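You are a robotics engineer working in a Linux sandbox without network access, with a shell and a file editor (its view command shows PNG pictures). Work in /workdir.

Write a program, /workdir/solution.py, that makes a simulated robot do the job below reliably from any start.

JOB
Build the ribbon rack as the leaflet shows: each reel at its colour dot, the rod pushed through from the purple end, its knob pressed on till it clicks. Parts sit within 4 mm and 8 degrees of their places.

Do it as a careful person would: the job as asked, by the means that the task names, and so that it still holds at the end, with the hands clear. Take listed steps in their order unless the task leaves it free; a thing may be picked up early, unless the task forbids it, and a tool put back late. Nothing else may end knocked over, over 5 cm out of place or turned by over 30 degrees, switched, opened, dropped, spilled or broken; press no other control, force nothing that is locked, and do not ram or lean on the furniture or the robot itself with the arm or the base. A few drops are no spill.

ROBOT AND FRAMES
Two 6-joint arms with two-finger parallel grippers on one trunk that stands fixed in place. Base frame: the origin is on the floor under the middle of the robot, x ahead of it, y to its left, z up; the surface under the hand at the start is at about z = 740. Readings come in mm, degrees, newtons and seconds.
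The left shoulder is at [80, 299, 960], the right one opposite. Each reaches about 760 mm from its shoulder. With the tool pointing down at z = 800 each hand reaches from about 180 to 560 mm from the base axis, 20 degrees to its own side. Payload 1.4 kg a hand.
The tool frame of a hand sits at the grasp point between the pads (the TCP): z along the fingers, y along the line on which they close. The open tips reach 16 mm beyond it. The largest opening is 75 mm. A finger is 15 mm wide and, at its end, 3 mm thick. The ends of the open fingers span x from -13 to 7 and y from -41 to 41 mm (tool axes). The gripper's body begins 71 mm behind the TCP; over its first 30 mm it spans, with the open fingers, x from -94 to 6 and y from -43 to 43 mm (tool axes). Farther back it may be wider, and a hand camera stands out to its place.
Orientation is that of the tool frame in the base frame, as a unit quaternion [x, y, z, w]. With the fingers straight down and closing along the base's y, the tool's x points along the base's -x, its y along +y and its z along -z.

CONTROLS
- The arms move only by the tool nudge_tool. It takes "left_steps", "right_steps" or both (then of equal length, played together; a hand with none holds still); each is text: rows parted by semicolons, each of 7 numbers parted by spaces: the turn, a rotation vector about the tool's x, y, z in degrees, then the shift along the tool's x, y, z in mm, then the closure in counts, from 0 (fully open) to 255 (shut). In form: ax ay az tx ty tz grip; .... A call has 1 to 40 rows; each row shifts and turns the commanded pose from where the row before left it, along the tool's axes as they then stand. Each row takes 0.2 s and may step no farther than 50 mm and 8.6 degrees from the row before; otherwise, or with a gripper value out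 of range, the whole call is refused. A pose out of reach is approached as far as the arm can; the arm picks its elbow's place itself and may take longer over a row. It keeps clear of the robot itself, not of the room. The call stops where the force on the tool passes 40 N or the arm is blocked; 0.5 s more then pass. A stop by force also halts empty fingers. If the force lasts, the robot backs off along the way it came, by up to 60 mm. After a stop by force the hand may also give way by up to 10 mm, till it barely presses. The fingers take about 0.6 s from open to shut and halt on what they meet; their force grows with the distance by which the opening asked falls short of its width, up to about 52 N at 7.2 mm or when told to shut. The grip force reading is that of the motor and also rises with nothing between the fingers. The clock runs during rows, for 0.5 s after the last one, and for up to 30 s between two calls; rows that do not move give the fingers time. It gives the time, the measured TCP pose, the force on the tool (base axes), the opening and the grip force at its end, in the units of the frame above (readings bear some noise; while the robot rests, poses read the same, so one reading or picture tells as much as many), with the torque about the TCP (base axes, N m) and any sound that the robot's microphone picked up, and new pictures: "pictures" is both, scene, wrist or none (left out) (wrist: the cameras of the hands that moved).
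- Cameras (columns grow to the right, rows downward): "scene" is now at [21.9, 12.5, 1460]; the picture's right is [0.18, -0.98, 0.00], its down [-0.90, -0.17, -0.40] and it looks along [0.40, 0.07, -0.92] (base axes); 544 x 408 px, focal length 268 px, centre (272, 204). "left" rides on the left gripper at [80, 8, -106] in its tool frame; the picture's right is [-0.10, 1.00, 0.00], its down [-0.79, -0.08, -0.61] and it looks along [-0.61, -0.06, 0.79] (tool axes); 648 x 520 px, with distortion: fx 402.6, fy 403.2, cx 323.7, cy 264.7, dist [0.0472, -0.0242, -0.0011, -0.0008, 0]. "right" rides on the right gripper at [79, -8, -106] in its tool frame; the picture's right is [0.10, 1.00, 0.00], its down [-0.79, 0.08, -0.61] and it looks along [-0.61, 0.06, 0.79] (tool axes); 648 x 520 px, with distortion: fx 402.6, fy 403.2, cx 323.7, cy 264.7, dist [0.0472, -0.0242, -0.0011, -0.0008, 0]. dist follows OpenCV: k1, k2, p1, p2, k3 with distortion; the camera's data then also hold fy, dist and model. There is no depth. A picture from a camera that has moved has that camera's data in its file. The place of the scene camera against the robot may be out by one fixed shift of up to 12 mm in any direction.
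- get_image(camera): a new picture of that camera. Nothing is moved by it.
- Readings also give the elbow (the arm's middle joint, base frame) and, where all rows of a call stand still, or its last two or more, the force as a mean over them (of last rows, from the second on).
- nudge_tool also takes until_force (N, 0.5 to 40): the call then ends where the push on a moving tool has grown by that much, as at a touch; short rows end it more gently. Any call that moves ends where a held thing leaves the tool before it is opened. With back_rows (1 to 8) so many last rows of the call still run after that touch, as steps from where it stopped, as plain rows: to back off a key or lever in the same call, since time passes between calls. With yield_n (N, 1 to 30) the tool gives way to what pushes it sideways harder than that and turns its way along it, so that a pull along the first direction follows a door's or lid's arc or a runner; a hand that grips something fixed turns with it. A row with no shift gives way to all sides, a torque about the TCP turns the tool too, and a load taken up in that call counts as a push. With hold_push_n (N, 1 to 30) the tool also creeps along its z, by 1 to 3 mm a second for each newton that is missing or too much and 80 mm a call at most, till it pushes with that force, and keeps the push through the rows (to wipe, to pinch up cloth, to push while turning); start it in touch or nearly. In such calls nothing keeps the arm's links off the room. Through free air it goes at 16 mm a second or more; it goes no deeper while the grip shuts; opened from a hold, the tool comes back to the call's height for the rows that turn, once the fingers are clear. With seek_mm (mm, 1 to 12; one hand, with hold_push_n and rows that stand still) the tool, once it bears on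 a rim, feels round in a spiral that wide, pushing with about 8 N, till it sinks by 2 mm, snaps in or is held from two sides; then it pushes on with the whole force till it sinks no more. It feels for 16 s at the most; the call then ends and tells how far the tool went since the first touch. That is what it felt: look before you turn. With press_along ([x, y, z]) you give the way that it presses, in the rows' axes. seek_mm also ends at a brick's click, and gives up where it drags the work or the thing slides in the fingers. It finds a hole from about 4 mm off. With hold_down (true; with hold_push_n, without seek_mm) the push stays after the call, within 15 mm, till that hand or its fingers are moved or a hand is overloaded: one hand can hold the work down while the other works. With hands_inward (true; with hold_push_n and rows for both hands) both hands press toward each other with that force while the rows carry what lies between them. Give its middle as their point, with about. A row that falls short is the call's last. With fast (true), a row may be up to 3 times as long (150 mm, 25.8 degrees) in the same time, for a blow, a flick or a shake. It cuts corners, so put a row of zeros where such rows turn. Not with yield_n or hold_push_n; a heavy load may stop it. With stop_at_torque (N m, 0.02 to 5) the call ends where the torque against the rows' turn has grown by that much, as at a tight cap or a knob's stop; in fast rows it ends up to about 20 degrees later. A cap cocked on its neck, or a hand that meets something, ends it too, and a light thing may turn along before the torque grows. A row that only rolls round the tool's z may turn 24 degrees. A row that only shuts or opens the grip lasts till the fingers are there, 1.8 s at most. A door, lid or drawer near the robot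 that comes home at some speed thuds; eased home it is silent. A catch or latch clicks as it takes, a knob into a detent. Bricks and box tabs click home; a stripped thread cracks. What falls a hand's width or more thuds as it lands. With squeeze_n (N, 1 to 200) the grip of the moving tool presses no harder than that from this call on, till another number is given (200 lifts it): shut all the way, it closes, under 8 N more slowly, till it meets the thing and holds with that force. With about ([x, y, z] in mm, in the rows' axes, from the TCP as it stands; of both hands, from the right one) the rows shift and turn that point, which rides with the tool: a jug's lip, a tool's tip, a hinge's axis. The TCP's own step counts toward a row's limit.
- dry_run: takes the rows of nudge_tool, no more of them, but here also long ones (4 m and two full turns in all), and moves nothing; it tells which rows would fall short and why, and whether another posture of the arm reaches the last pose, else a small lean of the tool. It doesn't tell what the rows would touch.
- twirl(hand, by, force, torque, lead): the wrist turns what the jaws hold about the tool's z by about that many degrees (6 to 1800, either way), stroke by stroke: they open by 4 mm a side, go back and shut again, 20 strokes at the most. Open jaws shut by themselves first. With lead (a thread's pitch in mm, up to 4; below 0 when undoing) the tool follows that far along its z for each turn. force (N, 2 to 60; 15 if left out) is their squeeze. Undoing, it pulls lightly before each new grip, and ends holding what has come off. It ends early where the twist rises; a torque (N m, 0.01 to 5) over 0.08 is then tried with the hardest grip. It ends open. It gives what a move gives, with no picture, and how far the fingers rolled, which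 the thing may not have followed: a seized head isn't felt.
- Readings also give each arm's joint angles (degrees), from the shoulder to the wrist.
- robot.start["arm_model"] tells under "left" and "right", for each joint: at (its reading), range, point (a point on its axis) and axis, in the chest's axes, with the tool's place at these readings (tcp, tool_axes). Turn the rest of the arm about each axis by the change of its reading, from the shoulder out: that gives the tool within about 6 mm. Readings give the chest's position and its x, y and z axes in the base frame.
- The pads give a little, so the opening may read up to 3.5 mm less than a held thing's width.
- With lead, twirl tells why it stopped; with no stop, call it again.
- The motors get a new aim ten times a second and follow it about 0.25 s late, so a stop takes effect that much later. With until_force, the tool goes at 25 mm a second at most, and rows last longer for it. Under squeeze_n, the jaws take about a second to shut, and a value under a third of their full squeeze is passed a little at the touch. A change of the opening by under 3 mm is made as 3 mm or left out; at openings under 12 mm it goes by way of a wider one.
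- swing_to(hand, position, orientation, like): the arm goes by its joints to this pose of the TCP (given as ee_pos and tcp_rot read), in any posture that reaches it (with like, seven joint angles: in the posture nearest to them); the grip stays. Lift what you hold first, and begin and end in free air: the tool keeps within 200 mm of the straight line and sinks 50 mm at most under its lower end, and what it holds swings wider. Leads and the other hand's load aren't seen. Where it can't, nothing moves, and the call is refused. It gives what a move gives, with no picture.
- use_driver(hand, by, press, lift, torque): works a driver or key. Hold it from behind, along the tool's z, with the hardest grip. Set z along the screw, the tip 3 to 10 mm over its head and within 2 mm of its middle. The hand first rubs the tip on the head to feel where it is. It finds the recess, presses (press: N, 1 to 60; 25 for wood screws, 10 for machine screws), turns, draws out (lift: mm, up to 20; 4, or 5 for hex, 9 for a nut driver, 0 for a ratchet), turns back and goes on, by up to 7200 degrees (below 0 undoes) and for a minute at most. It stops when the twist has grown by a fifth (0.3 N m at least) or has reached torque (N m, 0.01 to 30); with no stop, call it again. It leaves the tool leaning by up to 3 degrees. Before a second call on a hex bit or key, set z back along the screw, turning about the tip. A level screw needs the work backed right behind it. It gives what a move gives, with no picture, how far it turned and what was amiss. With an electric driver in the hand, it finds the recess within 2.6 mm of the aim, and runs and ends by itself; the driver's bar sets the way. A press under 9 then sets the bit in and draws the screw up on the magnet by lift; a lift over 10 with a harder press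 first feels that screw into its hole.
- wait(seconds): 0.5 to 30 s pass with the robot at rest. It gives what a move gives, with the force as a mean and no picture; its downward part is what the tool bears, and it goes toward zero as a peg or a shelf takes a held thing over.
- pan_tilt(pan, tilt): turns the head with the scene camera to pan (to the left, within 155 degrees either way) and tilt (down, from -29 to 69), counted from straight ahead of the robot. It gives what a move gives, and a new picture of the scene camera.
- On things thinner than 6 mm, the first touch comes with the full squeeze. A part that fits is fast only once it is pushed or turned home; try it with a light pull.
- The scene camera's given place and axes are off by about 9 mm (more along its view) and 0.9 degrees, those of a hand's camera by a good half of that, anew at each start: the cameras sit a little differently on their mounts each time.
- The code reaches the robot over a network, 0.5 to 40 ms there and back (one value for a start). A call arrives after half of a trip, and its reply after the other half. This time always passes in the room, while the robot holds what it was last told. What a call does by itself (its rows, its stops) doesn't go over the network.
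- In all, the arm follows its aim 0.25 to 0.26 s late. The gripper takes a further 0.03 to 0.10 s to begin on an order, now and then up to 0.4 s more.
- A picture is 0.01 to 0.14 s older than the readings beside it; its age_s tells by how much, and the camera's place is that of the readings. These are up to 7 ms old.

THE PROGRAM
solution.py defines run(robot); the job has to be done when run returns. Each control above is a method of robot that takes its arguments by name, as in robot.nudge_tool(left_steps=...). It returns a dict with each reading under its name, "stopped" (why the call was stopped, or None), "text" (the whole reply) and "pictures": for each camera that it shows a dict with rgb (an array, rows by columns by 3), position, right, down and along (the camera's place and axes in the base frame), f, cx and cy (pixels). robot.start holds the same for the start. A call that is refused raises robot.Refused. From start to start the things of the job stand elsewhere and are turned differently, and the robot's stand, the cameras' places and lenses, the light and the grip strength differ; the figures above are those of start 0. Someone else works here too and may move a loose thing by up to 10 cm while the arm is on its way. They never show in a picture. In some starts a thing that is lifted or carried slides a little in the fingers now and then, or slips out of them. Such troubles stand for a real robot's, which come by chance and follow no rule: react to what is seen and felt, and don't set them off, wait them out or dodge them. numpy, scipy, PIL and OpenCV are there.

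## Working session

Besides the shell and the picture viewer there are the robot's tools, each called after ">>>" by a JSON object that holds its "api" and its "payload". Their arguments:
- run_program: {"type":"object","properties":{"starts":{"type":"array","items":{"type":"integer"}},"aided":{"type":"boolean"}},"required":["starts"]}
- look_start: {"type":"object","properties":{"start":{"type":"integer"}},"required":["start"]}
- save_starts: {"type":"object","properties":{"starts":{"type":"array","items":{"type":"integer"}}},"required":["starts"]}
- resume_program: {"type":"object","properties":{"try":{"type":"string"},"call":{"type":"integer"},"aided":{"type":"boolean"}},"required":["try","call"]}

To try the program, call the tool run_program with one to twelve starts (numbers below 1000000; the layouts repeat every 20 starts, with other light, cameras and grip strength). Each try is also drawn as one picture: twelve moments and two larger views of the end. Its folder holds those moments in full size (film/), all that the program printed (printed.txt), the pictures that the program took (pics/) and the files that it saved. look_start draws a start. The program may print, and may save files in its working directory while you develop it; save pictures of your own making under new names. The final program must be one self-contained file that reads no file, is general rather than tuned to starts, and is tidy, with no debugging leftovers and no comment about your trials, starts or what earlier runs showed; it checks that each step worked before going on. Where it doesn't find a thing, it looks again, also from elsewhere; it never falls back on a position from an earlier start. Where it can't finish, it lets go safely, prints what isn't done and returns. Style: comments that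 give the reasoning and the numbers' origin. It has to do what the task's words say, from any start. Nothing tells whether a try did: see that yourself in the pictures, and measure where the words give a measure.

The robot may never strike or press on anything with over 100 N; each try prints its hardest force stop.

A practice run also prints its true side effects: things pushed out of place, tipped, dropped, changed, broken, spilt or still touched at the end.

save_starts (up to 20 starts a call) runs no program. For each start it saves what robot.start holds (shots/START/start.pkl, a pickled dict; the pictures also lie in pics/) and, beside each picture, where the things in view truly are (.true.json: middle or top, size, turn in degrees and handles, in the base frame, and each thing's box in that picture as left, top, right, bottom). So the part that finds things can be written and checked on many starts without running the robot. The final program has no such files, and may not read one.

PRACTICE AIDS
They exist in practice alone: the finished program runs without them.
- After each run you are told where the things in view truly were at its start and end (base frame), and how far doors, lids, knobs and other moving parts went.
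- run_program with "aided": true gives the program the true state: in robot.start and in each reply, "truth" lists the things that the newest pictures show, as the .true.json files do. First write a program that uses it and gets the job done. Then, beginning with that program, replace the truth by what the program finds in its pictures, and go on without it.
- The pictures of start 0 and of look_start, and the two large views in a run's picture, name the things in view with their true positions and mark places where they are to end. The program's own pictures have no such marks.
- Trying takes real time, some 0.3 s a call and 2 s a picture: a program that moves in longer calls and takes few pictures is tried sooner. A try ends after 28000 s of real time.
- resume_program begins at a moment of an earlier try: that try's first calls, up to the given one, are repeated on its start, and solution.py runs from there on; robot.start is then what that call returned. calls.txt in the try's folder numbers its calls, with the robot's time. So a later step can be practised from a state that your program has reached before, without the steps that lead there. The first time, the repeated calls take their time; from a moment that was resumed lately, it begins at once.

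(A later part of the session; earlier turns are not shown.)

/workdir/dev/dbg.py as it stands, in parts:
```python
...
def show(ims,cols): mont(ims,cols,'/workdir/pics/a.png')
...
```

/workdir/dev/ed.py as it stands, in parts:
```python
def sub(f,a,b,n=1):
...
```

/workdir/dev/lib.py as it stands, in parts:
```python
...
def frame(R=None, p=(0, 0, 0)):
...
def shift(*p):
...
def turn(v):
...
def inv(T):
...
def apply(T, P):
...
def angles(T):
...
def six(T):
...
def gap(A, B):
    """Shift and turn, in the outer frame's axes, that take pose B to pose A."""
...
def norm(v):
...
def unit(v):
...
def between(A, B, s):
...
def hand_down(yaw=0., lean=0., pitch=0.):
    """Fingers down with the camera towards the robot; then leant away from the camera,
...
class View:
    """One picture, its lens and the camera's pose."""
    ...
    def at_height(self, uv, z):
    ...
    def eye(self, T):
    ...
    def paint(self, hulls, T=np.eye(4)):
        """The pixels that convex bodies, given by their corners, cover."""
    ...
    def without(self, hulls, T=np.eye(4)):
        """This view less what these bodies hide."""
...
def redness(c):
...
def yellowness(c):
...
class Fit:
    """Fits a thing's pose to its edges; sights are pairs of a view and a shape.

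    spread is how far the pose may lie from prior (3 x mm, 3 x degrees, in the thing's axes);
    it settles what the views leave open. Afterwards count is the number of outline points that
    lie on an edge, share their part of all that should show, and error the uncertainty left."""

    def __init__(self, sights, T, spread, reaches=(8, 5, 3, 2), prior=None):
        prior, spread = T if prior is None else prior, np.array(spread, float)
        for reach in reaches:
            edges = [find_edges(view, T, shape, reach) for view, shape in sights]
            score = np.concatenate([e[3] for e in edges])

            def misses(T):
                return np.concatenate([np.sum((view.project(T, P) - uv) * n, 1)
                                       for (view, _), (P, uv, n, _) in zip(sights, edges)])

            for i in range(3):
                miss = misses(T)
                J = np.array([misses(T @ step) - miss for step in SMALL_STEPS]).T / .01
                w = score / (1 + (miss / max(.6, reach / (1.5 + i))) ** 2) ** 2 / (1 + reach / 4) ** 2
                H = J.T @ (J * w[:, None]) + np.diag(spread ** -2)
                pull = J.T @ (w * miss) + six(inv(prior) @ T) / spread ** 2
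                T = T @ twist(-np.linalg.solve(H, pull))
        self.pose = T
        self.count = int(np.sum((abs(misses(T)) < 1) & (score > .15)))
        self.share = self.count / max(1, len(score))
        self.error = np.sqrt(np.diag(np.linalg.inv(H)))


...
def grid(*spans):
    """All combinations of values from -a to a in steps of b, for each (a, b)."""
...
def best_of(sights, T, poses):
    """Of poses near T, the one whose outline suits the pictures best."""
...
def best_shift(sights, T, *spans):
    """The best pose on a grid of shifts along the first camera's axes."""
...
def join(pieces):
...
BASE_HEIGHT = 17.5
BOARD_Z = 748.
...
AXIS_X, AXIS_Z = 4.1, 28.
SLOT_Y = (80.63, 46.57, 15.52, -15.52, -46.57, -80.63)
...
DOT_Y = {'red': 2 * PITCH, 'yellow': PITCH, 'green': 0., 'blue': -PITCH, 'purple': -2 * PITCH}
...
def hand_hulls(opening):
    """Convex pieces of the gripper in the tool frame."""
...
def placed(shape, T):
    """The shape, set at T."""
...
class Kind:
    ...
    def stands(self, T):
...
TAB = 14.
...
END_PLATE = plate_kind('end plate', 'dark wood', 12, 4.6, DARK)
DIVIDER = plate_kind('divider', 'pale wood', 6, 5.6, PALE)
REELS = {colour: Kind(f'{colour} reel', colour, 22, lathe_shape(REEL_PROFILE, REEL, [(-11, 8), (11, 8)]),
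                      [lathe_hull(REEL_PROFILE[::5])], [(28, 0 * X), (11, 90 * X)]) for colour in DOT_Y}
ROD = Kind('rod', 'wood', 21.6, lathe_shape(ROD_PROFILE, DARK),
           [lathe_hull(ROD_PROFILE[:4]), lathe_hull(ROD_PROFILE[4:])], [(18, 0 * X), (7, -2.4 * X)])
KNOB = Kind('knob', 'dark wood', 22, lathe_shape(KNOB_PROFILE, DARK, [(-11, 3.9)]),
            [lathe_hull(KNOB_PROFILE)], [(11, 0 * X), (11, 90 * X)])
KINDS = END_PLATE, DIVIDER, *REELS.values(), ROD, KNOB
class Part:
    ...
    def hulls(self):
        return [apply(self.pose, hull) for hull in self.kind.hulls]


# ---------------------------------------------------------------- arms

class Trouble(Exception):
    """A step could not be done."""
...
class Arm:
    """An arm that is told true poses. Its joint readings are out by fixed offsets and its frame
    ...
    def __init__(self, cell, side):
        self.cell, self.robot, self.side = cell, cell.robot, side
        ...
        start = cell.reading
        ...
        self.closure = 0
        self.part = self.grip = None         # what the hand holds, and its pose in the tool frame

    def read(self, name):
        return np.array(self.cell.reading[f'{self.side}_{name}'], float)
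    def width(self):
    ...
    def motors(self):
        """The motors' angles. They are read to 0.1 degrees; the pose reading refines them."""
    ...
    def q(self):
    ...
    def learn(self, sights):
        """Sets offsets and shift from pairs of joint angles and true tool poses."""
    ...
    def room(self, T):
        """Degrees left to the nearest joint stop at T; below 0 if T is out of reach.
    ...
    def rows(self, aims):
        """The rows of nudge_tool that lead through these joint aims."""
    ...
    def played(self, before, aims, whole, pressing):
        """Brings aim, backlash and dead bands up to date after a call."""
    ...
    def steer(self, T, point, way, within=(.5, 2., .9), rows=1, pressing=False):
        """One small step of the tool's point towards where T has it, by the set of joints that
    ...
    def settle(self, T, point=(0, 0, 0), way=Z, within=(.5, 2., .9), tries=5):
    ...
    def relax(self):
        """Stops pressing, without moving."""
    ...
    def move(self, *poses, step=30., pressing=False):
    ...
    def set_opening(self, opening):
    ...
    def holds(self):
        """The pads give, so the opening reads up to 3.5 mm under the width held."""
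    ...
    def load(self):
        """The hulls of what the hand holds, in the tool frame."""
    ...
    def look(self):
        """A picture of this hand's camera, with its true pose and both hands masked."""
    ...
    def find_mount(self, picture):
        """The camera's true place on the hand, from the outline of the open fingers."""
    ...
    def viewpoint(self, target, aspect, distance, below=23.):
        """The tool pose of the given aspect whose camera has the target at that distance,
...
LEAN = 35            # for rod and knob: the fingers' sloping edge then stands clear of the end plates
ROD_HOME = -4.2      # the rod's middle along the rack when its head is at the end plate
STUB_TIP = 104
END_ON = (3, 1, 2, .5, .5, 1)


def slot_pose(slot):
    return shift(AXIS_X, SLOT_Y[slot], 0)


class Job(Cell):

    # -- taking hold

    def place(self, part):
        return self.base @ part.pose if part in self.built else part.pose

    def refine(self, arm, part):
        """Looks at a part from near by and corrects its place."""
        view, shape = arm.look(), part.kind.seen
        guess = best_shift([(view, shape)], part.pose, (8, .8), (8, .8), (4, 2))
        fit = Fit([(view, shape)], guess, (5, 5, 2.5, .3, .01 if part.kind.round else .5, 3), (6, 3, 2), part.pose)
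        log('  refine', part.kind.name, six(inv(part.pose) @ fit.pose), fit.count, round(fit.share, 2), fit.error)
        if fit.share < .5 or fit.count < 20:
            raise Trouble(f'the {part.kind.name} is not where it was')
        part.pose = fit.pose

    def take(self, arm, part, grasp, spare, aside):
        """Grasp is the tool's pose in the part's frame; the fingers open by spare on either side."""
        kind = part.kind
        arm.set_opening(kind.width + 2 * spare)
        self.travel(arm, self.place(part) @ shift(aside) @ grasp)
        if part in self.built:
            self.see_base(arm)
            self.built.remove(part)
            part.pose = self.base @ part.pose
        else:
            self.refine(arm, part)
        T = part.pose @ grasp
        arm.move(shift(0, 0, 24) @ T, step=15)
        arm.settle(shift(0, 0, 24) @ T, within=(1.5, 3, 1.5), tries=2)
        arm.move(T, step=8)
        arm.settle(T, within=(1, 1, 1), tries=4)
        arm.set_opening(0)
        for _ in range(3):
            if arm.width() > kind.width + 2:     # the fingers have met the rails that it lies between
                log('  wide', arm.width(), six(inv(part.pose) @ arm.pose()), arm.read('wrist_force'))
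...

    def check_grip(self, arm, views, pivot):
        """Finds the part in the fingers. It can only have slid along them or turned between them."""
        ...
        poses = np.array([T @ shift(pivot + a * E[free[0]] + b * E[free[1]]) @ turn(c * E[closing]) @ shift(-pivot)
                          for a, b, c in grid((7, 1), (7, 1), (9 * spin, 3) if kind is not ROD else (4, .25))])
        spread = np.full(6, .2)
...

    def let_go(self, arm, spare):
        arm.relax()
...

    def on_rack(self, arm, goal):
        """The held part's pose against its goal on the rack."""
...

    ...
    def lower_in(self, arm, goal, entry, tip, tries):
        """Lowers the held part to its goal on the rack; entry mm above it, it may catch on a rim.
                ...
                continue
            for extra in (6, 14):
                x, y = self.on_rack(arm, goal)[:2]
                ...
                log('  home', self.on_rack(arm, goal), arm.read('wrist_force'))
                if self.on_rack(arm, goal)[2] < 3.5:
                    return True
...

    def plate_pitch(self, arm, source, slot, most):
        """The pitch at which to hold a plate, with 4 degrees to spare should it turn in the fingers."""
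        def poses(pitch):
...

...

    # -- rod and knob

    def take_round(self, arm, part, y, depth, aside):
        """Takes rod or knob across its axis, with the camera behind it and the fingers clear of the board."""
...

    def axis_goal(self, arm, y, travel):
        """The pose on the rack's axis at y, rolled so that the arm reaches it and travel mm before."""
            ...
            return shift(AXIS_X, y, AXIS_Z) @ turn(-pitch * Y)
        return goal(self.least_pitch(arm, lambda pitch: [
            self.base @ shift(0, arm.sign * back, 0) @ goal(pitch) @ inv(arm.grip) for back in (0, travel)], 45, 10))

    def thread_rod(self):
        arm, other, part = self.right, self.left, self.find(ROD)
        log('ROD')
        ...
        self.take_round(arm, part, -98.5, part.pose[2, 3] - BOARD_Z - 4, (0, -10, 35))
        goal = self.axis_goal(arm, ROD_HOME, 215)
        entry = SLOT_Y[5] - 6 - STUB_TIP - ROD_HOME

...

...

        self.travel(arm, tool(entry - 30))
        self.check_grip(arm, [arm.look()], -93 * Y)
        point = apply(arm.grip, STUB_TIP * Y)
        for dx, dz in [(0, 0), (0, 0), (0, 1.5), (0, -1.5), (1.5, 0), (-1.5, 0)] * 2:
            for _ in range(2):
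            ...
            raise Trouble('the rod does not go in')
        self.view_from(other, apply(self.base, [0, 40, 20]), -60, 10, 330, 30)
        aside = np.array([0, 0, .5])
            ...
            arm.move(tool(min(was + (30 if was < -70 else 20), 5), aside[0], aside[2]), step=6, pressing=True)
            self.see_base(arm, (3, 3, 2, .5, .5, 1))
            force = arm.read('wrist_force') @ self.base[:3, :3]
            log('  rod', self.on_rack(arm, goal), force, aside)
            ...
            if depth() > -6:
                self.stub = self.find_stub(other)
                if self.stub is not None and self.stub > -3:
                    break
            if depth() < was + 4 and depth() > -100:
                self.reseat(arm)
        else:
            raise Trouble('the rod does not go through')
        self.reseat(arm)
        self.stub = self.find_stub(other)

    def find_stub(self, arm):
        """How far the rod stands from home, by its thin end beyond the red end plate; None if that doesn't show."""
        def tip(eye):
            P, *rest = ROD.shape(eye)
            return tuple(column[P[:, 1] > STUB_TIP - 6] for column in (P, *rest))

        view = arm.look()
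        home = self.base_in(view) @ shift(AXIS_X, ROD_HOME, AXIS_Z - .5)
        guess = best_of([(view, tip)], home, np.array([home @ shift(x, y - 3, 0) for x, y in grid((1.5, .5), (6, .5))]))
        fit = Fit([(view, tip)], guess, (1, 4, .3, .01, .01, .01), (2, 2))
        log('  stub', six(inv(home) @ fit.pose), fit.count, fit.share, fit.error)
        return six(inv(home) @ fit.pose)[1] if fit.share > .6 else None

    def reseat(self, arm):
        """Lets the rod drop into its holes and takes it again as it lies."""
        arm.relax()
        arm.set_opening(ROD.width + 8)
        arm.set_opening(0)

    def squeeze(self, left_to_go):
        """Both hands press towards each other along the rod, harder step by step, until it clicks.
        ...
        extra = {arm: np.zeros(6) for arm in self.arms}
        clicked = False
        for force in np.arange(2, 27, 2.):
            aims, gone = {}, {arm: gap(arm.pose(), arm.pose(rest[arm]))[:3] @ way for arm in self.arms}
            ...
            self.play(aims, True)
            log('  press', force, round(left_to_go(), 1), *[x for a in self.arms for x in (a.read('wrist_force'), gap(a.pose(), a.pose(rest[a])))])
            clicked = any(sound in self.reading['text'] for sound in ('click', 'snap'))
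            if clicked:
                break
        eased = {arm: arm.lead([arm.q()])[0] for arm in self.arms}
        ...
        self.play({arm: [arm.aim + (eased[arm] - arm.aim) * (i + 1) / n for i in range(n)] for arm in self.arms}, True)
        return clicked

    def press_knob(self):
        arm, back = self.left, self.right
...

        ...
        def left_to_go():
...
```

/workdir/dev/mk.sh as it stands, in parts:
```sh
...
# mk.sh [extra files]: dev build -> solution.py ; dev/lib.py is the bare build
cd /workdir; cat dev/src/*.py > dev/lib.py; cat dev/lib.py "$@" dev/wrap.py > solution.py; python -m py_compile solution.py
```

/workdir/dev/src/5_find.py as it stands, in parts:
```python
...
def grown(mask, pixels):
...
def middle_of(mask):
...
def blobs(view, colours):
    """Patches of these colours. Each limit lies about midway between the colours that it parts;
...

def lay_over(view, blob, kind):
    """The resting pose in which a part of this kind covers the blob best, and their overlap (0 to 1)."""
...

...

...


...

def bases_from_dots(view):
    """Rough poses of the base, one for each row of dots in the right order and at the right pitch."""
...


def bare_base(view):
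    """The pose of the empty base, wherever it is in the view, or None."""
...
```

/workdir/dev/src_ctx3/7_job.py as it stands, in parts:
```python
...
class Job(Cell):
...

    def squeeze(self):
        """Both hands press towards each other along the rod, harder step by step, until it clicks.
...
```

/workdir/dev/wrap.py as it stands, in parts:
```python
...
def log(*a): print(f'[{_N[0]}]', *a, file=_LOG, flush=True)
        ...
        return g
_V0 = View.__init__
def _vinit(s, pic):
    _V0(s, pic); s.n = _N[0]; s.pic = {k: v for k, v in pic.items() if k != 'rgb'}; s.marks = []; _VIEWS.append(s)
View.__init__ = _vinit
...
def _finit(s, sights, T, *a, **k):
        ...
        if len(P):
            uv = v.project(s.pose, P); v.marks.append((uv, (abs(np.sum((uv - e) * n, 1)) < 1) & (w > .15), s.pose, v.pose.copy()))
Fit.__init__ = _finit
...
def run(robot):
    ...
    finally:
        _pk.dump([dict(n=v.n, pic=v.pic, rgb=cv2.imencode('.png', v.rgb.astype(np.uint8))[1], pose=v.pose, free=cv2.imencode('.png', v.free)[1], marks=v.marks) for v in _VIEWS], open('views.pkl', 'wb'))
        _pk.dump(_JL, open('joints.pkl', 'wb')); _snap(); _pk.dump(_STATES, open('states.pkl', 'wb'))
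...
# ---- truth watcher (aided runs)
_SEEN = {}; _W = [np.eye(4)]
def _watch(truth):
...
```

```bash
cd /workdir; python - <<'P'
import sys,re; sys.path.insert(0,'dev')
from ed import sub
f='dev/src/5_find.py'; s=open(f).read()
a=s.index('def lay_over'); b=s.index('def bases_from_dots')
s=s[:a]+'''def lay_over(view, blob, kind, rest):
    """The part at rest in this way, set and turned to cover the blob best, and their overlap (0 to 1)."""
    middle, hulls = middle_of(blob), kind.seen(rest)[1]
    centre = np.vstack(hulls).mean(0)
    z = apply(rest, centre)[2]
    spot = view.at_height(middle, z)[0]

    def overlap(yaw):
        T = turn(yaw * Z) @ rest
        T = shift(spot - apply(T, centre)) @ T
        T = shift(spot - view.at_height(middle_of(view.paint(hulls, T)), z)[0]) @ T
        mask = view.paint(hulls, T)
        return cv2.countNonZero(mask & blob) / cv2.countNonZero(mask | blob), yaw, T

    yaws = range(0, 360, 20)
    if kind is ROD:       # so thin a thing overlaps only when it lies along the blob
        along = cv2.fitLine(cv2.findNonZero(blob), cv2.DIST_L2, 0, .01, .01)[:2, 0]
        way = view.at_height(middle + 9 * along, z)[0] - spot
        yaws = np.degrees(np.arctan2(-way[0], way[1])) + np.array([0, 180])
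    _, yaw, _ = max(map(overlap, yaws))
    share, _, T = max(overlap(yaw + more) for more in range(-12, 13, 3))
    return share, Part(kind, T)


def sightings(view, kinds):
    """For each blob that lies on the mat and shows as a whole, the parts that it may be, best first."""
    edge = grown(1 - view.free, 2)
    edge[[0, -1]] = edge[:, [0, -1]] = 1
    for colour, blob in blobs(view, {kind.colour.split()[-1] for kind in kinds}):
        around, inside = view.rgb[grown(blob, 9) > grown(blob, 4)], view.rgb[blob > 0]
        # The mat is greener than the leaflet, whose drawings look much like the parts.
        on_mat = np.mean((yellowness(around) - redness(around) > .1) & (redness(around) < .05)) > .35
        if len(inside) < 150 or (blob & edge).any() or not on_mat:
            continue
        shade = 'pale ' if np.median(yellowness(inside) - redness(inside)) > .04 else 'dark '
        laid = [lay_over(view, blob, kind, rest) for kind in kinds for rest in kind.rests
                if kind.colour in (colour, shade + colour)]
        parts = [part for share, part in sorted(laid, key=lambda each: -each[0]) if share > .6]
        if parts:
            yield parts


def make_out(views, kind, near):
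    """The part of this kind that these close views show near a point, or None. Each guess is fitted
    in one view and then has to hold in all, but for the shift that the arm's own error explains."""
    guesses = [(view, part.pose) for view in views for parts in sightings(view, [kind]) for part in parts
               if norm(part.middle() - near) < 25]
    if kind is KNOB:      # its two ends differ too little for the blob to tell
        guesses += [(view, T @ turn(180 * Z)) for view, T in guesses]
    best, score = None, .55
    for view, T in guesses:
        shape = kind.seen(T)[0]
        spin = .01 if kind.round else 2
        T = Fit([(view, shape)], T, (4, 4, 4, 1, spin, 6), (6, 3, 2)).pose
        fits = [Fit([(other, shape)], T, (2, 2, 2, .5, spin / 4, 1), (6, 3, 2)) for other in views]
        share = sum(fit.count for fit in fits) / max(30, sum(fit.shown for fit in fits))
        log('    guess', kind.name, round(share, 2), [fit.count for fit in fits], six(T))
        if share > score:
            best, score = Part(kind, between(fits[0].pose, fits[-1].pose, .5)), share
    return best


'''+s[b:]
open(f,'w').write(s)
sub(2,'''        self.share = self.count / max(1, len(score))
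        self.error = np.sqrt(np.diag(np.linalg.inv(H)))
''','''        self.shown = len(score)
        self.share = self.count / max(1, self.shown)
''')
sub(2,'''lie on an edge, share their part of all that should show, and error the uncertainty left."""''','''lie on an edge, and share their part of all those that are shown."""''')
sub(3,'''        return [apply(self.pose, hull) for hull in self.kind.hulls]
''','''        return [apply(self.pose, hull) for hull in self.kind.hulls]

    def middle(self):
        corners = np.vstack(self.hulls())
        return (corners.min(0) + corners.max(0)) / 2
''')
sub(4,'''        self.part = self.grip = None         # what the hand holds, and its pose in the tool frame
''','''        self.part = self.grip = None         # what the hand holds, and its pose in the tool frame
        self.way_out = None                  # where to back off to, while it can't go straight up
''')
P
cat > dev/src/6_cell.py <<'E'
# ---------------------------------------------------------------- the work cell

END_ON = (3, 1, 2, .5, .5, 1)     # the base's spread from beyond an end, where y can hardly be seen


class Cell:
    """Both arms, and what is known of the things before them."""

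    def __init__(self, robot):
        self.robot, self.reading = robot, dict(robot.start)
        self.arms = self.left, self.right = Arm(self, 'left'), Arm(self, 'right')
        self.base = None             # the rack's base, where it was last seen
        self.built = []              # parts on the rack, with their poses in the base's frame
        self.loose = []              # parts that were seen lying about
        self.lost_at = np.zeros(3)   # where a search begins
        self.clicked = False

    def note(self, reply):
        self.reading.update(reply)
        self.clicked |= 'click' in reply['text'] or 'snap' in reply['text']
        return reply

    def other(self, arm):
        return self.left if arm is self.right else self.right

    def nearer(self, point):
        return self.left if point[1] > 0 else self.right

    def play(self, aims, pressing=False):
        """Plays the joint aims of one or both arms."""
        for i in range(0, max(map(len, aims.values())), 40):
            some = {arm: path[i:i + 40] for arm, path in aims.items()}
            before = {arm: arm.motors() for arm in some}
            steps = {f'{arm.side}_steps': arm.rows(path) for arm, path in some.items()}
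            try:
                reply = self.note(self.robot.nudge_tool(**steps, pictures='none'))
            except self.robot.Refused as refusal:
                raise Trouble(str(refusal))
            whole = not reply['stopped'] and 'out of reach' not in reply['text']
            for arm, path in some.items():
                arm.played(before[arm], path, whole, pressing)
            if not whole:
                raise Trouble(reply['stopped'] or 'a move fell short')

    # -- getting about

    def clear_height(self):
        """16 mm over all that stands on the board: the arms may sag by 10 mm on their way."""
        reels = any(part.kind.round for part in self.built)
        return BOARD_Z + 16 + (BASE_HEIGHT + 54 if reels else 58)

    def raised(self, arm, T):
        return shift(0, 0, max(0, self.clear_height() - arm.lowest(T))) @ T

    def travel(self, arm, T):
        """Up, across and down to T."""
        start = arm.pose()
        up, over = self.raised(arm, start), self.raised(arm, T)
        if up[2, 3] > start[2, 3] + 3:
            arm.move(up, step=15)
        arm.move(*[self.raised(arm, between(up, over, s)) for s in (.25, .5, .75, 1)])
        if over[2, 3] > T[2, 3] + 3:
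            arm.move(T, step=12)

    def let_go(self, arm, spare):
        """Opens by spare on either side, once the hand no longer presses."""
        arm.relax()
        kind, arm.part = arm.part.kind, None
        arm.set_opening(kind.width + 2 * spare)

    def park(self, arm):
        """Beside its own shoulder, where the other arm has the whole board to itself."""
        if arm.part in self.built:
            self.let_go(arm, 6)
            arm.move(shift(0, 10 * arm.sign, 30) @ arm.pose(), step=8)
            arm.set_opening(75)
        T = shift(270, 400 * arm.sign, 940) @ hand_down()
        if norm(gap(T, arm.pose())) > 30:
            self.travel(arm, T)

    def make_room(self, arm, point):
        """Parks the other arm, unless that holds the rod and stays 250 mm from the point."""
        other = self.other(arm)
        holds_rod = other.part is not None and other.part.kind is ROD
        if not holds_rod or other.part in self.built and abs(point[1] - other.pose()[1, 3]) < 250:
            self.park(other)

    def least_pitch(self, arm, poses, most, room=5):
        """The least pitch, forward before backward, at which the arm reaches all of poses(pitch), or None."""
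        for pitch in *range(0, most + 1, 5), -5, -10, -15, -20:
            if all(arm.room(T) > room for T in poses(pitch)):
                return pitch
        return None

    def view_from(self, arm, target, yaw, lean, distance, below=23.):
        """Looks at the target, turned by yaw towards the arm's own side; None if it can't get there."""
        def pose(pitch):
            aspect = hand_down(-arm.sign * yaw, lean, pitch)
            return self.raised(arm, arm.viewpoint(target, aspect, distance, below))
        pitch = self.least_pitch(arm, lambda pitch: [pose(pitch)], 30, 8)
        if pitch is None:
            return None
        self.travel(arm, pose(pitch))
        return arm.look()

    # -- the base as the common reference

    def get_ready(self):
        for arm in self.arms:
            if arm.find_mount(self.robot.start['pictures'][arm.side]) < .5:
                raise Trouble(f'the {arm.side} camera does not make out its fingers')
        T = self.search_base(self.left, bare_base)
        self.base = shift(T[0, 3], T[1, 3], BOARD_Z + BASE_HEIGHT) @ turn(angles(T)[2] * Z)
        for arm in self.arms:
            self.calibrate(arm)
        self.recentre()

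    def search_base(self, arm, finder):
        """The spots lie half a view apart and cover what both arms reach."""
        spots = [np.array([x, y, BOARD_Z]) for y in (0, 220, -220) for x in (370, 520, 230)]
        for spot in spots if self.base is None else [self.base[:3, 3]] + spots:
            self.make_room(arm, spot + 150 * arm.sign * Y)
            view = self.view_from(arm, spot, 0 if self.base is None else 50, 0, 380)
            T = view and finder(view)
            if T is not None:
                return T
        raise Trouble('the base is nowhere to be seen')

    def calibrate(self, arm):
        """Looks at the base from all sides that the arm will work from."""
        self.park(self.other(arm))
        sights = []
        for yaw, lean, y, distance in ((10, 15, 0, 360), (-15, 25, 30, 270), (45, 5, -30, 300), (85, 20, 0, 280),
                                       (75, 40, 30, 390), (30, 30, 20, 240), (0, 5, -40, 230)):
            view = self.view_from(arm, apply(self.base, -arm.sign * y * Y), yaw, lean, distance)
            seen = view and bare_base(view)
            if seen is not None:
                sights.append((arm.q(), self.base @ inv(seen) @ arm.pose()))
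                miss = arm.learn(sights)
        if len(sights) < 4:
            raise Trouble(f'the {arm.side} camera does not make out the base')
        log('cal', len(sights), abs(miss[:-9]).reshape(-1, 6).max(1), arm.offsets, arm.moved)

    def recentre(self):
        """So far the frame is that of the first rough sight of the base. The shoulders stand within
        a few millimetres of where the model has them, which sets it right."""
        told = np.array([arm.points[0] for arm in self.arms]) * [1, 1, 0]
        seen = told + [arm.moved * [1, 1, 0] for arm in self.arms]
        yaw = np.degrees(np.cross(unit(seen[0] - seen[1]), unit(told[0] - told[1]))[2])
        change = shift(told.mean(0)) @ turn(yaw * Z) @ shift(-seen.mean(0))
        self.base = change @ self.base
        for arm in self.arms:
            arm.offsets = arm.offsets + np.eye(6)[0] * yaw * arm.axes[0, 2]
            arm.moved = apply(change, arm.points[0] + arm.moved) - arm.points[0]

    def base_in(self, view, spread=(5, 5, 3, .6, .6, 1.5)):
        """The base's pose as this view has it, or None. Seen from beyond an end, the rack hides
        most of its base, and the end plate there helps out."""
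        view = view.without([apply(arm.pose(), hull) for arm in self.arms for hull in arm.load()])
        hidden = [hull for part in self.built for hull in part.hulls()]
        near = [(view, placed(END_PLATE.in_slot, part.pose)) for part in self.built
                if part.kind is END_PLATE and view.eye(self.base)[1] / part.pose[1, 3] > 1.8]

        def fit(prior):
            T = prior
            for reaches in (10, 5), (3, 2):
                last = Fit([(view.without(hidden, T), base_shape)] + near, T, spread, reaches, prior)
                T = last.pose
            return last

        best = fit(self.base)
        if best.share < .8:
            whole = [(view.without(hidden, self.base), base_shape)] + near
            guesses = best_shift(whole, self.base, (16, 1), (16, 1), (0, 1)), *bases_from_dots(view)
            best = max([best] + [fit(T) for T in guesses], key=lambda f: f.count)
        log('   base', six(inv(self.base) @ best.pose), best.count, round(best.share, 2))
        return best.pose if best.share > .55 and best.count > 30 else None

    def see_base(self, arm, *spread):
        """Takes the base from this hand's camera, so that what is left of the arm's error drops out."""
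        view = arm.look()
        base = self.base_in(view, *spread)
        if base is None or norm(gap(base, self.base)) > 15:
            raise Trouble('the base is not where it was')
        self.base = base
        return view

    # -- the loose parts

    def survey(self, spot):
        """Notes the parts around a spot, from a height that shows 200 x 600 mm below the fingers."""
        arm = self.nearer(spot)
        self.make_room(arm, spot)
        view = self.view_from(arm, spot, 0, 0, 400, 18)
        for part, *_ in sightings(view, KINDS) if view else ():
            log('  saw', part.kind.name, six(inv(self.base) @ part.pose))
            self.loose = [old for old in self.loose if norm(old.middle() - part.middle()) > 20] + [part]

    def inspect(self, arm, part):
        """The part as two close views from different sides have it, or None if it isn't there."""
        self.make_room(arm, part.middle())
        views = []
        for yaw in 75, 0, 40, -30:
            view = len(views) < 2 and self.view_from(arm, part.middle(), yaw, 8, 240, 21)
            if view:
                views.append(view)
        return make_out(views, part.kind, part.middle())

    def find(self, kind, arm=None):
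        """A loose part of this kind; of several the nearest, as the hand's camera has to pass over it
        to get at the others. If it is not where it was seen, the board is searched, and once more
        from other spots, as fingers or neighbours may have hidden it."""
        spots = []
        for xs, ys in ((-50, 90), (-240, 0, 240)), ((-120, 20, 140), (-320, -120, 120, 320)):
            spots += sorted((apply(self.base, [x, y, -BASE_HEIGHT]) for x in xs for y in ys),
                            key=lambda spot: norm(spot - self.lost_at))
        for spot in [None] + spots:
            if spot is not None:
                self.survey(spot)
            for seen in sorted((p for p in self.loose if p.kind is kind), key=lambda p: p.pose[0, 3]):
                self.loose.remove(seen)
                self.lost_at = seen.middle()
                part = self.inspect(arm or self.nearer(seen.middle()), seen)
                if part is not None:
                    log('found', kind.name, six(inv(self.base) @ part.pose))
                    return part
        raise Trouble(f'the {kind.name} is nowhere to be seen')


E
python - <<'P'
import sys,re; sys.path.insert(0,'dev')
from ed import sub
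f='dev/src/7_job.py'; s=open(f).read()
def cut(a,b,new):
    global s
    i=s.index(a); k=s.index(b,i) if b else len(s); s=s[:i]+new+s[k:]
s=s.replace('END_ON = (3, 1, 2, .5, .5, 1)\n','')
cut('def slot_pose','    def check_grip','''def slot_pose(slot):
    return shift(AXIS_X, SLOT_Y[slot], 0)


def rolled(T):
    """A round part's pose, rolled about its axis so that its z is up."""
    y = T[:3, 1]
    x = unit(np.cross(y, Z))
    return frame(np.array([x, y, np.cross(x, y)]).T, T[:3, 3])


def facing_left(T):
    """Plates and reels are the same on both faces."""
    return T if T[1, 1] > 0 else T @ turn(180 * Z)


class Job(Cell):

    # -- taking hold

    def place(self, part):
        return self.base @ part.pose if part in self.built else part.pose

    def holder(self):
        return next((arm for arm in self.arms if arm.part is not None), None)

    def pitch_for(self, arm, poses, most, room=5):
        pitch = self.least_pitch(arm, poses, most, room)
        if pitch is None:
            raise Trouble(f'the {arm.side} arm does not reach there')
        return pitch

    def refine(self, arm, part):
        """Looks at a part from just over it, where the arm's error is that of the grasp."""
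        view, shape = arm.look(), part.kind.seen(part.pose)[0]
        guess = best_shift([(view, shape)], part.pose, (8, .8), (8, .8), (4, 2))
        spread = 5, 5, 2.5, .3, .01 if part.kind.round else .5, 3
        fit = Fit([(view, shape)], guess, spread, (6, 3, 2), part.pose)
        log('  refine', part.kind.name, six(inv(part.pose) @ fit.pose), fit.count, round(fit.share, 2))
        if fit.share < .5 or fit.count < 20:
            raise Trouble(f'the {part.kind.name} is not where it was')
        part.pose = fit.pose

    def grip(self, arm, part, grasp, spare):
        """Goes down around the part and shuts. grasp is the tool's pose in the part's frame."""
        kind, pose = part.kind, self.place(part)
        T = pose @ grasp
        arm.move(shift(0, 0, 24) @ T, step=15)
        arm.settle(shift(0, 0, 24) @ T, within=(1.5, 3, 1.5), tries=2)
        arm.move(T, step=8)
        for _ in range(4):
            arm.settle(T, within=(1.2, 1.2, 1.5), tries=10)
            if abs(gap(T, arm.pose())[2]) > 2.5:
                raise Trouble(f'the fingers do not get down around the {kind.name}')
            arm.set_opening(0)
            if arm.width() < kind.width + 2:
                break
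            log('  wide', arm.width(), six(inv(pose) @ arm.pose()), arm.read('wrist_force'))
            arm.set_opening(kind.width + 2 * spare)     # they have met the rails that it lies between
            T = shift(0, 0, 1.5) @ T
        # Shut, the fingers have the part midway between them and square to them.
        off, across = six(grasp @ inv(arm.pose()) @ pose), grasp[:3, 1]
        log('  took', kind.name, arm.width(), off)
        arm.part = part
        arm.grip = inv(grasp) @ shift(off[:3] - across * (off[:3] @ across)) @ turn(across * (off[3:] @ across))
        if not arm.holds():
            raise Trouble(f'the fingers did not get the {kind.name}')

    def take(self, arm, part, grasp, spare, aside):
        """Picks a part up. The fingers open by spare on either side; from aside the camera sees past them."""
        self.make_room(arm, self.place(part)[:3, 3])
        arm.set_opening(part.kind.width + 2 * spare)
        self.travel(arm, self.place(part) @ shift(aside) @ grasp)
        if part in self.built:
            self.see_base(arm)
        else:
            self.refine(arm, part)
        self.grip(arm, part, grasp, spare)
        if part in self.built:
            self.built.remove(part)
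            part.pose = self.base @ part.pose
        arm.move(shift(0, 0, 20) @ arm.pose(), step=5)

''')
s=s.replace("(9 * spin, 3) if kind is not ROD else (4, .25))])","(15 * spin, 3) if kind is not ROD else (4, .25))])")
cut('    def let_go','    def on_rack','')
s=s.replace('''            for extra in (6, 14):''','''            for extra, slack in (6, 3.5), (14, 5.5):''').replace("if self.on_rack(arm, goal)[2] < 3.5:","if self.on_rack(arm, goal)[2] < slack:")
cut('    def plate_pitch','    # -- rod and knob','''    def leave(self, arm, goal, spare):
        """Lets go of a part that is home, and makes sure that it has stayed."""
        part, others = arm.part, [hull for other in self.built for hull in other.hulls()]
        self.let_go(arm, spare)
        arm.move(shift(0, 0, 32) @ arm.pose(), step=10)
        arm.set_opening(75)
        part.pose = goal
        self.built.append(part)
        view = self.see_base(arm)
        fit = Fit([(view, part.kind.seen(goal)[0])], self.base @ goal, (1.5, 2, 2, 1.5, .5, 1.5), (4, 3, 2))
        log('  left', part.kind.name, gap(inv(self.base) @ fit.pose, goal), fit.count, round(fit.share, 2))

    def free_slots(self, kind, arm):
        """Empty slots for this kind of plate, the nearest to the arm first."""
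        slots = [slot for slot in ((0, 5) if kind is END_PLATE else (1, 2, 3, 4)) if not self.in_slot(slot)]
        return slots[::arm.sign]

    def in_slot(self, slot):
        return next((part for part in self.built if np.allclose(part.pose, slot_pose(slot))), None)

    def take_plate(self, kind, slot):
        """Takes a plate by its faces, pitched no more than reach needs, with 4 degrees to spare should it
        turn in the fingers. If that is over 25 degrees, it is taken for a nearer slot instead."""
        waiting = [part for part in map(self.in_slot, SLOT_ORDER[SLOT_ORDER.index(slot):]) if part]
        part = waiting[0] if waiting else self.find(kind)
        source = self.place(part)
        if waiting:
            arm = self.nearer((self.base @ slot_pose(slot))[:3, 3])
            options = [(arm, slot, 40), (self.other(arm), slot, 40)]
        else:
            if not kind.stands(source):
                raise Trouble(f'the {kind.name} has fallen over')
            arm, source = self.nearer(source[:3, 3]), facing_left(source)
            options = [(arm, slot, 25), (arm, self.free_slots(kind, arm)[0], 40)]
            part.pose = source
        for arm, target, most in options:
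            pitch = self.least_pitch(arm, lambda pitch: [
                shift(0, 0, up) @ T @ shift(0, 0, 32) @ hand_down(pitch=p) for up in (0, 72)
                for T, p in ((source, pitch), (self.base @ slot_pose(target), pitch - 4))], most)
            if pitch is not None:
                log('PLATE', slot, target, arm.side, pitch)
                self.take(arm, part, shift(0, 0, 32) @ hand_down(pitch=pitch), 12, (0, 25, 45))
                return arm
        raise Trouble(f'the {kind.name} is out of reach')

    def set_plate(self, arm, slot):
        """Sets the held plate in its slot or, if this arm doesn't reach that, in one where it waits for the other."""
        other, kind = self.other(arm), arm.part.kind
        for reach in (.6, 1, 1.5):
            # Edge-on, the hand's own camera can't tell how far forward the plate sits; the other one can.
            spot = self.base @ shift(-30, 118 * arm.sign, 45)
            self.park(other)
            self.travel(arm, spot @ inv(arm.grip))
            side = self.view_from(other, spot[:3, 3], 85, 22, 380, 33)
            own = self.see_base(arm)
            base = side and self.base_in(side)
            if base is None:
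                raise Trouble(f'the {other.side} camera does not make out the base')
            side.pose = self.base @ inv(base) @ side.pose
            self.check_grip(arm, [own, side], AXIS_Z * Z)
            self.park(other)
            goals = [slot_pose(s) for s in [slot] + self.free_slots(kind, arm)]
            goal = max(goals, key=lambda goal: min(5, *(
                arm.room(self.base @ shift(0, 0, up) @ goal @ inv(arm.grip)) for up in (0, 72))))
            tries = reach * np.array([(0, 0), (0, 0), (-1, 0), (1, 0), (0, .5), (0, -.5)])
            if self.lower_in(arm, goal, TAB, -TAB * Z, tries):
                return self.leave(arm, goal, 6)
        raise Trouble(f'the {kind.name} does not go in')

    def fit_plate(self, slot):
        for _ in range(3):
            self.set_plate(self.holder() or self.take_plate(DIVIDER if 0 < slot < 5 else END_PLATE, slot), slot)
            if self.in_slot(slot):
                return
        raise Trouble('neither arm reaches the slot')

    def fit_reel(self, colour):
        """A reel is taken by its faces, 13 mm over its middle; about its axis the hand may stand at any pitch."""
        grasp = shift(0, 0, 29) @ hand_down()

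        def pitched(T):
            return T @ turn(-Y * self.pitch_for(
                arm, lambda pitch: [shift(0, 0, up) @ T @ turn(-pitch * Y) @ grasp for up in (0, 85)], 45))

        log('REEL', colour)
        arm = self.holder()
        if arm is None:
            part = self.find(REELS[colour])
            if abs(part.pose[2, 1]) > .5:
                raise Trouble(f'the {colour} reel has fallen over')
            arm = self.nearer(part.pose[:3, 3])
            part.pose = pitched(rolled(facing_left(part.pose)))
            self.take(arm, part, grasp, 8, (0, -20 * arm.sign, 45))
        goal = inv(self.base) @ pitched(self.base @ shift(AXIS_X, DOT_Y[colour], 27))
        self.travel(arm, self.raised(arm, self.base @ goal @ grasp))
        self.check_grip(arm, [self.see_base(arm)], np.zeros(3))
        if not self.lower_in(arm, goal, 38, np.zeros(3), [(0, 0), (0, -1), (0, 1), (0, 0), (0, -2), (0, 2)]):
            raise Trouble(f'the {colour} reel does not go in')
        self.leave(arm, goal, 3)

''')
cut('    def take_round','    def axis_goal','''    def take_round(self, arm, kind, y, clearance):
        """Takes rod or knob across its axis at y, with the camera behind it and the fingers clear of the board."""
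        part, aspect = self.find(kind, arm), hand_down(-90 * arm.sign, LEAN)
        if abs(part.pose[2, 1]) > .5:
            raise Trouble(f'the {kind.name} stands on end')
        level = rolled(part.pose)
        pitch = self.pitch_for(arm, lambda pitch: [
            shift(0, 0, up) @ level @ turn(-pitch * Y) @ shift(0, y, 8) @ aspect for up in (0, 60)], 45, 2)
        part.pose = level @ turn(-pitch * Y)
        lowest = apply(part.pose @ shift(0, y, 0) @ aspect, np.vstack(hand_hulls(22)))[:, 2].min()
        up = np.clip((BOARD_Z + clearance - lowest) / np.cos(np.radians(pitch)), 8, 14)
        log('  pitch', pitch, 'up', up)
        self.take(arm, part, shift(0, y, up) @ aspect, 5, (0, 10 * arm.sign, 35))

''')
s=s.replace("return goal(self.least_pitch(arm, lambda pitch: [","return goal(self.pitch_for(arm, lambda pitch: [")
cut("        arm, other, part = self.right, self.left, self.find(ROD)","        goal = self.axis_goal(arm, ROD_HOME",'''        arm, other = self.right, self.left
        log('ROD')
        if arm.part is None:
            self.take_round(arm, ROD, ROD_GRIP, 4)
        self.park(other)
''')
s=s.replace('''        self.check_grip(arm, [arm.look()], -93 * Y)
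''','''        self.check_grip(arm, [arm.look()], -93 * Y)
        arm.way_out = tool(entry - 20)
''')
s=s.replace("self.view_from(other, apply(self.base, [0, 40, 20]), -60, 10, 330, 30)","self.view_from(other, apply(self.base, [0, 40, 20]), 60, 10, 330, 30)")
s=s.replace('''            self.see_base(arm, (3, 3, 2, .5, .5, 1))
''','''            base = self.base_in(arm.look(), (3, 3, 2, .5, .5, 1))
            if base is not None and norm(gap(base, self.base)) < 8:     # near the end, the hand hides the base
                self.base = base
''')
s=s.replace('''                self.stub = self.find_stub(other)
                if self.stub is not None and self.stub > -3:
                    break
''','''                if (self.find_stub(other) or 0) > ROD_HOME + STUB_TIP - 3:
                    break
''')
cut('''        self.reseat(arm)
        self.stub = self.find_stub(other)''','    def reseat','''        self.reseat(arm)
        tip = self.find_stub(other) or ROD_HOME + STUB_TIP
        self.see_base(other)
        arm.way_out, arm.part.pose = None, shift(0, tip - STUB_TIP - ROD_HOME, 0) @ goal
        arm.grip = inv(arm.pose()) @ self.base @ arm.part.pose
        self.built.append(arm.part)

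    def find_stub(self, arm):
        """How far along the rack the rod's thin end stands beyond the red end plate; None if it doesn't show."""
        def tip(eye):
            P, *rest = ROD.shape(eye)
            return tuple(column[P[:, 1] > STUB_TIP - 6] for column in (P, *rest))

        view = arm.look()
        base = self.base_in(view)
        if base is None:
            return None
        home = base @ shift(AXIS_X, ROD_HOME, AXIS_Z - .5)
        guess = best_of([(view, tip)], home, np.array([home @ shift(x, y - 3, 0) for x, y in grid((1.5, .5), (6, .5))]))
        fit = Fit([(view, tip)], guess, (1, 4, .3, .01, .01, .01), (2, 2))
        log('  stub', six(inv(home) @ fit.pose), fit.count, fit.share)
        return apply(inv(base) @ fit.pose, STUB_TIP * Y)[1] if fit.share > .6 else None

''')
s=s.replace("def squeeze(self, left_to_go):","def squeeze(self):").replace("        clicked = False\n","").replace("log('  press', force, round(left_to_go(), 1), *[x for a in self.arms for x in (a.read('wrist_force'), gap(a.pose(), a.pose(rest[a])))])","log('  press', force, *[x for a in self.arms for x in (a.read('wrist_force'), gap(a.pose(), a.pose(rest[a]))[:3])])")
s=s.replace('''            clicked = any(sound in self.reading['text'] for sound in ('click', 'snap'))
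            if clicked:
''','''            if self.clicked:
''').replace("        return clicked\n","")
cut('    def press_knob',None,'''    def hold_rod(self, rod):
        """Takes the threaded rod's head again, to back it against the knob."""
        arm, grasp = self.right, shift(0, ROD_GRIP, 8) @ hand_down(90, LEAN)
        arm.set_opening(ROD.width + 10)
        self.travel(arm, self.place(rod) @ shift(0, -25, 35) @ grasp)
        self.see_base(arm, END_ON)
        self.grip(arm, rod, grasp, 5)

    def press_knob(self):
        arm, back = self.left, self.right
        log('KNOB')
        rod = next(part for part in self.built if part.kind is ROD)
        if arm.part is None:
            self.take_round(arm, KNOB, 4, 5.7)
        goal = self.axis_goal(arm, ROD_HOME + STUB_TIP, 45)

        def tool(y, x=0, z=0):
            """The rod may give way along its holes, and the knob's goal with it."""
            y += apply(inv(self.base) @ back.pose() @ back.grip, np.zeros(3))[1] - ROD_HOME if back.part else 0
            return self.base @ shift(x, y, z - .5) @ goal @ inv(arm.grip)

        self.travel(arm, tool(40))
        if back.part is None:
            self.hold_rod(rod)
        self.check_grip(arm, [arm.look()], np.zeros(3))
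        point = apply(arm.grip, -11 * Y)
        arm.way_out, self.clicked = tool(25), False
        for dx, dz in [(0, 0), (0, 0), (0, 1.5), (0, -1.5), (1.5, 0), (-1.5, 0)]:
            for _ in range(2):
                self.see_base(arm, END_ON)
                arm.settle(tool(11 + 6, dx, dz), point, self.base[:3, 1], (.5, 2, .9), 8)
            log('  aimed', self.on_rack(arm, goal), self.on_rack(back, rod.pose))
            for y in 9, 3:
                arm.steer(tool(y, dx, dz), point, self.base[:3, 1], (.5, 2, 1.5), 2, True)
                log('  touched', self.on_rack(arm, goal), arm.read('wrist_force'), back.read('wrist_force'))
            self.squeeze()
            if self.clicked:
                break
            arm.move(tool(11 + 9), step=5)
        else:
            raise Trouble('the knob does not click')
        log('  eased', self.on_rack(arm, goal), self.on_rack(back, rod.pose))
        arm.way_out, arm.part.pose = None, goal
        self.built.append(arm.part)
        self.let_go(arm, 6)
        self.park(back)
        self.park(arm)

    # -- the whole job

    def recover(self):
        """Gets both hands clear after a trouble, keeps what they still hold, and finds the base anew."""
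        self.note(self.robot.wait(seconds=1))
        for arm in self.arms:
            if arm.part is not None and not arm.holds():
                self.lost_at, arm.part = arm.pose()[:3, 3], None
            if arm.way_out is not None:
                way_out, arm.way_out = arm.way_out, None
                arm.move(way_out, step=5)
            if arm.part is None:
                arm.set_opening(min(75, arm.width() + 8))
            if arm.part not in self.built:
                arm.move(self.raised(arm, arm.pose()), step=10)
            if arm.part is None:
                arm.set_opening(75)
        busy = self.right.part is not None and self.right.part.kind is not ROD
        self.base = self.search_base(self.right if busy else self.left, self.base_in)

    def attempt(self, step, *args):
        for tries_left in range(4, -1, -1):
            try:
                if tries_left < 4:
                    self.recover()
                return step(*args)
            except Trouble as trouble:
                log('TROUBLE', trouble)
                if not tries_left:
                    raise

    def give_up(self):
        """Sets down what the hands hold, where it was taken, and clears them."""
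        for arm in self.arms:
            try:
                if arm.way_out is not None:
                    arm.move(arm.way_out, step=5)
                if arm.holds() and arm.part not in self.built:
                    self.park(self.other(arm))
                    self.travel(arm, shift(0, 0, 2) @ arm.part.pose @ inv(arm.grip))
                    self.let_go(arm, 5)
                self.park(arm)
            except Trouble as trouble:
                print(f'The {arm.side} hand could not be cleared: {trouble}.')


def run(robot):
    job = Job(robot)
    steps = [(f'the plate in slot {slot + 1}', job.fit_plate, slot) for slot in SLOT_ORDER]
    steps += [(f'the {colour} reel', job.fit_reel, colour) for colour in DOT_Y]
    steps += [('the rod', job.thread_rod), ('the knob', job.press_knob)]
    try:
        job.get_ready()
        while steps:
            job.attempt(*steps[0][1:])
            steps.pop(0)
    except Trouble as trouble:
        job.give_up()
        print(f'Stopped: {trouble}. Not done:', ', '.join(step[0] for step in steps))
    else:
        print('The rack is built.')
''')
s=s.replace("STUB_TIP = 104\n","STUB_TIP = 104\nROD_GRIP = -98.5\nSLOT_ORDER = 0, 5, 1, 2, 3, 4\n")
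open(f,'w').write(s)

# dev wrapper: compress views at once
f='dev/wrap.py'; s=open(f).read()
s=s.replace("s.marks = []; _VIEWS.append(s)","s.marks = []; _VIEWS.append(s); _pack(3)")
s=s.replace("_V0 = View.__init__","""def _pack(keep=0):
    for i, v in enumerate(_VIEWS[:len(_VIEWS) - keep]):
        if not isinstance(v, dict): _VIEWS[i] = dict(n=v.n, pic=v.pic, rgb=cv2.imencode('.png', v.rgb.astype(np.uint8))[1], pose=v.pose, free=cv2.imencode('.png', v.free)[1], marks=v.marks)
_V0 = View.__init__""")
i=s.index("        _pk.dump([dict(n=v.n"); k=s.index("\n",i)
s=s[:i]+"        _pack(); _pk.dump(_VIEWS, open('views.pkl', 'wb'))"+s[k:]
s=s.replace("v.marks.append((uv,","v.marks.append((uv.astype(np.float32),")
s=s.replace("_SEEN = {}; _W","""_G0 = Cell.get_ready
def _ready(s):
    _watch(s.robot.start.get('truth', [])); _G0(s); log('ready', six(s.base))
    if 'rack base' in _SEEN: tb = _SEEN['rack base'][0]; _W[:] = [shift(tb[0], tb[1], 765.5) @ inv(s.base)]; log('true base', tb)
Cell.get_ready = _ready
_SEEN = {}; _W""")
open(f,'w').write(s)
P
dev/mk.sh; python -m pyflakes dev/lib.py 2>&1 | grep -v "undefined name 'log'" | head; grep -n "\.error" dev/src/*.py; sed -n '/def thread_rod/,/def find_stub/p' dev/src/7_job.py
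```

```text
python3.13: No module named pyflakes
    def thread_rod(self):
        arm, other = self.right, self.left
        log('ROD')
        if arm.part is None:
            self.take_round(arm, ROD, ROD_GRIP, 4)
        self.park(other)
        goal = self.axis_goal(arm, ROD_HOME, 215)
        entry = SLOT_Y[5] - 6 - STUB_TIP - ROD_HOME

        def tool(y, x=0, z=0):
            return self.base @ shift(x, y, z) @ goal @ inv(arm.grip)

        def depth():
            return self.on_rack(arm, goal)[1]

        self.travel(arm, tool(entry - 30))
        self.check_grip(arm, [arm.look()], -93 * Y)
        arm.way_out = tool(entry - 20)
        point = apply(arm.grip, STUB_TIP * Y)
        for dx, dz in [(0, 0), (0, 0), (0, 1.5), (0, -1.5), (1.5, 0), (-1.5, 0)] * 2:
            for _ in range(2):
                self.see_base(arm, END_ON)
                arm.settle(tool(entry - 10, dx, dz), point, self.base[:3, 1], (.6, 2, .7), 8)
            log('  aimed', six(inv(self.base @ shift(0, entry, 0) @ goal @ shift(0, STUB_TIP, 0)) @ arm.pose() @ arm.grip @ shift(0, STUB_TIP, 0)))
            for y in 3, 16:
                arm.steer(tool(entry + y, dx, dz), point, self.base[:3, 1], (.6, 2, 1.5), 3, True)
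                log('  in', self.on_rack(arm, goal) - [0, entry, 0, 0, 0, 0], arm.read('wrist_force'))
            self.see_base(arm, END_ON)
            if depth() > entry + 10:
                break
            arm.move(tool(entry - 14), step=5)
        else:
            raise Trouble('the rod does not go in')
        self.view_from(other, apply(self.base, [0, 40, 20]), 60, 10, 330, 30)
        aside = np.array([0, 0, .5])
        for _ in range(16):
            was = depth()
            arm.move(tool(min(was + (30 if was < -70 else 20), 5), aside[0], aside[2]), step=6, pressing=True)
            base = self.base_in(arm.look(), (3, 3, 2, .5, .5, 1))
            if base is not None and norm(gap(base, self.base)) < 8:     # near the end, the hand hides the base
                self.base = base
            force = arm.read('wrist_force') @ self.base[:3, :3]
            log('  rod', self.on_rack(arm, goal), force, aside)
            # The holes guide the rod, so the hand gives way to them: 3 N stand for about 1 mm.
            aside = np.clip(.7 * aside + .3 * (force - np.clip(force, -1, 1)), -3, 3)
            if depth() > -6:
                if (self.find_stub(other) or 0) > ROD_HOME + STUB_TIP - 3:
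                    break
            if depth() < was + 4 and depth() > -100:
                self.reseat(arm)
        else:
            raise Trouble('the rod does not go through')
        self.reseat(arm)
        tip = self.find_stub(other) or ROD_HOME + STUB_TIP
        self.see_base(other)
        arm.way_out, arm.part.pose = None, shift(0, tip - STUB_TIP - ROD_HOME, 0) @ goal
        arm.grip = inv(arm.pose()) @ self.base @ arm.part.pose
        self.built.append(arm.part)

    def find_stub(self, arm):
```

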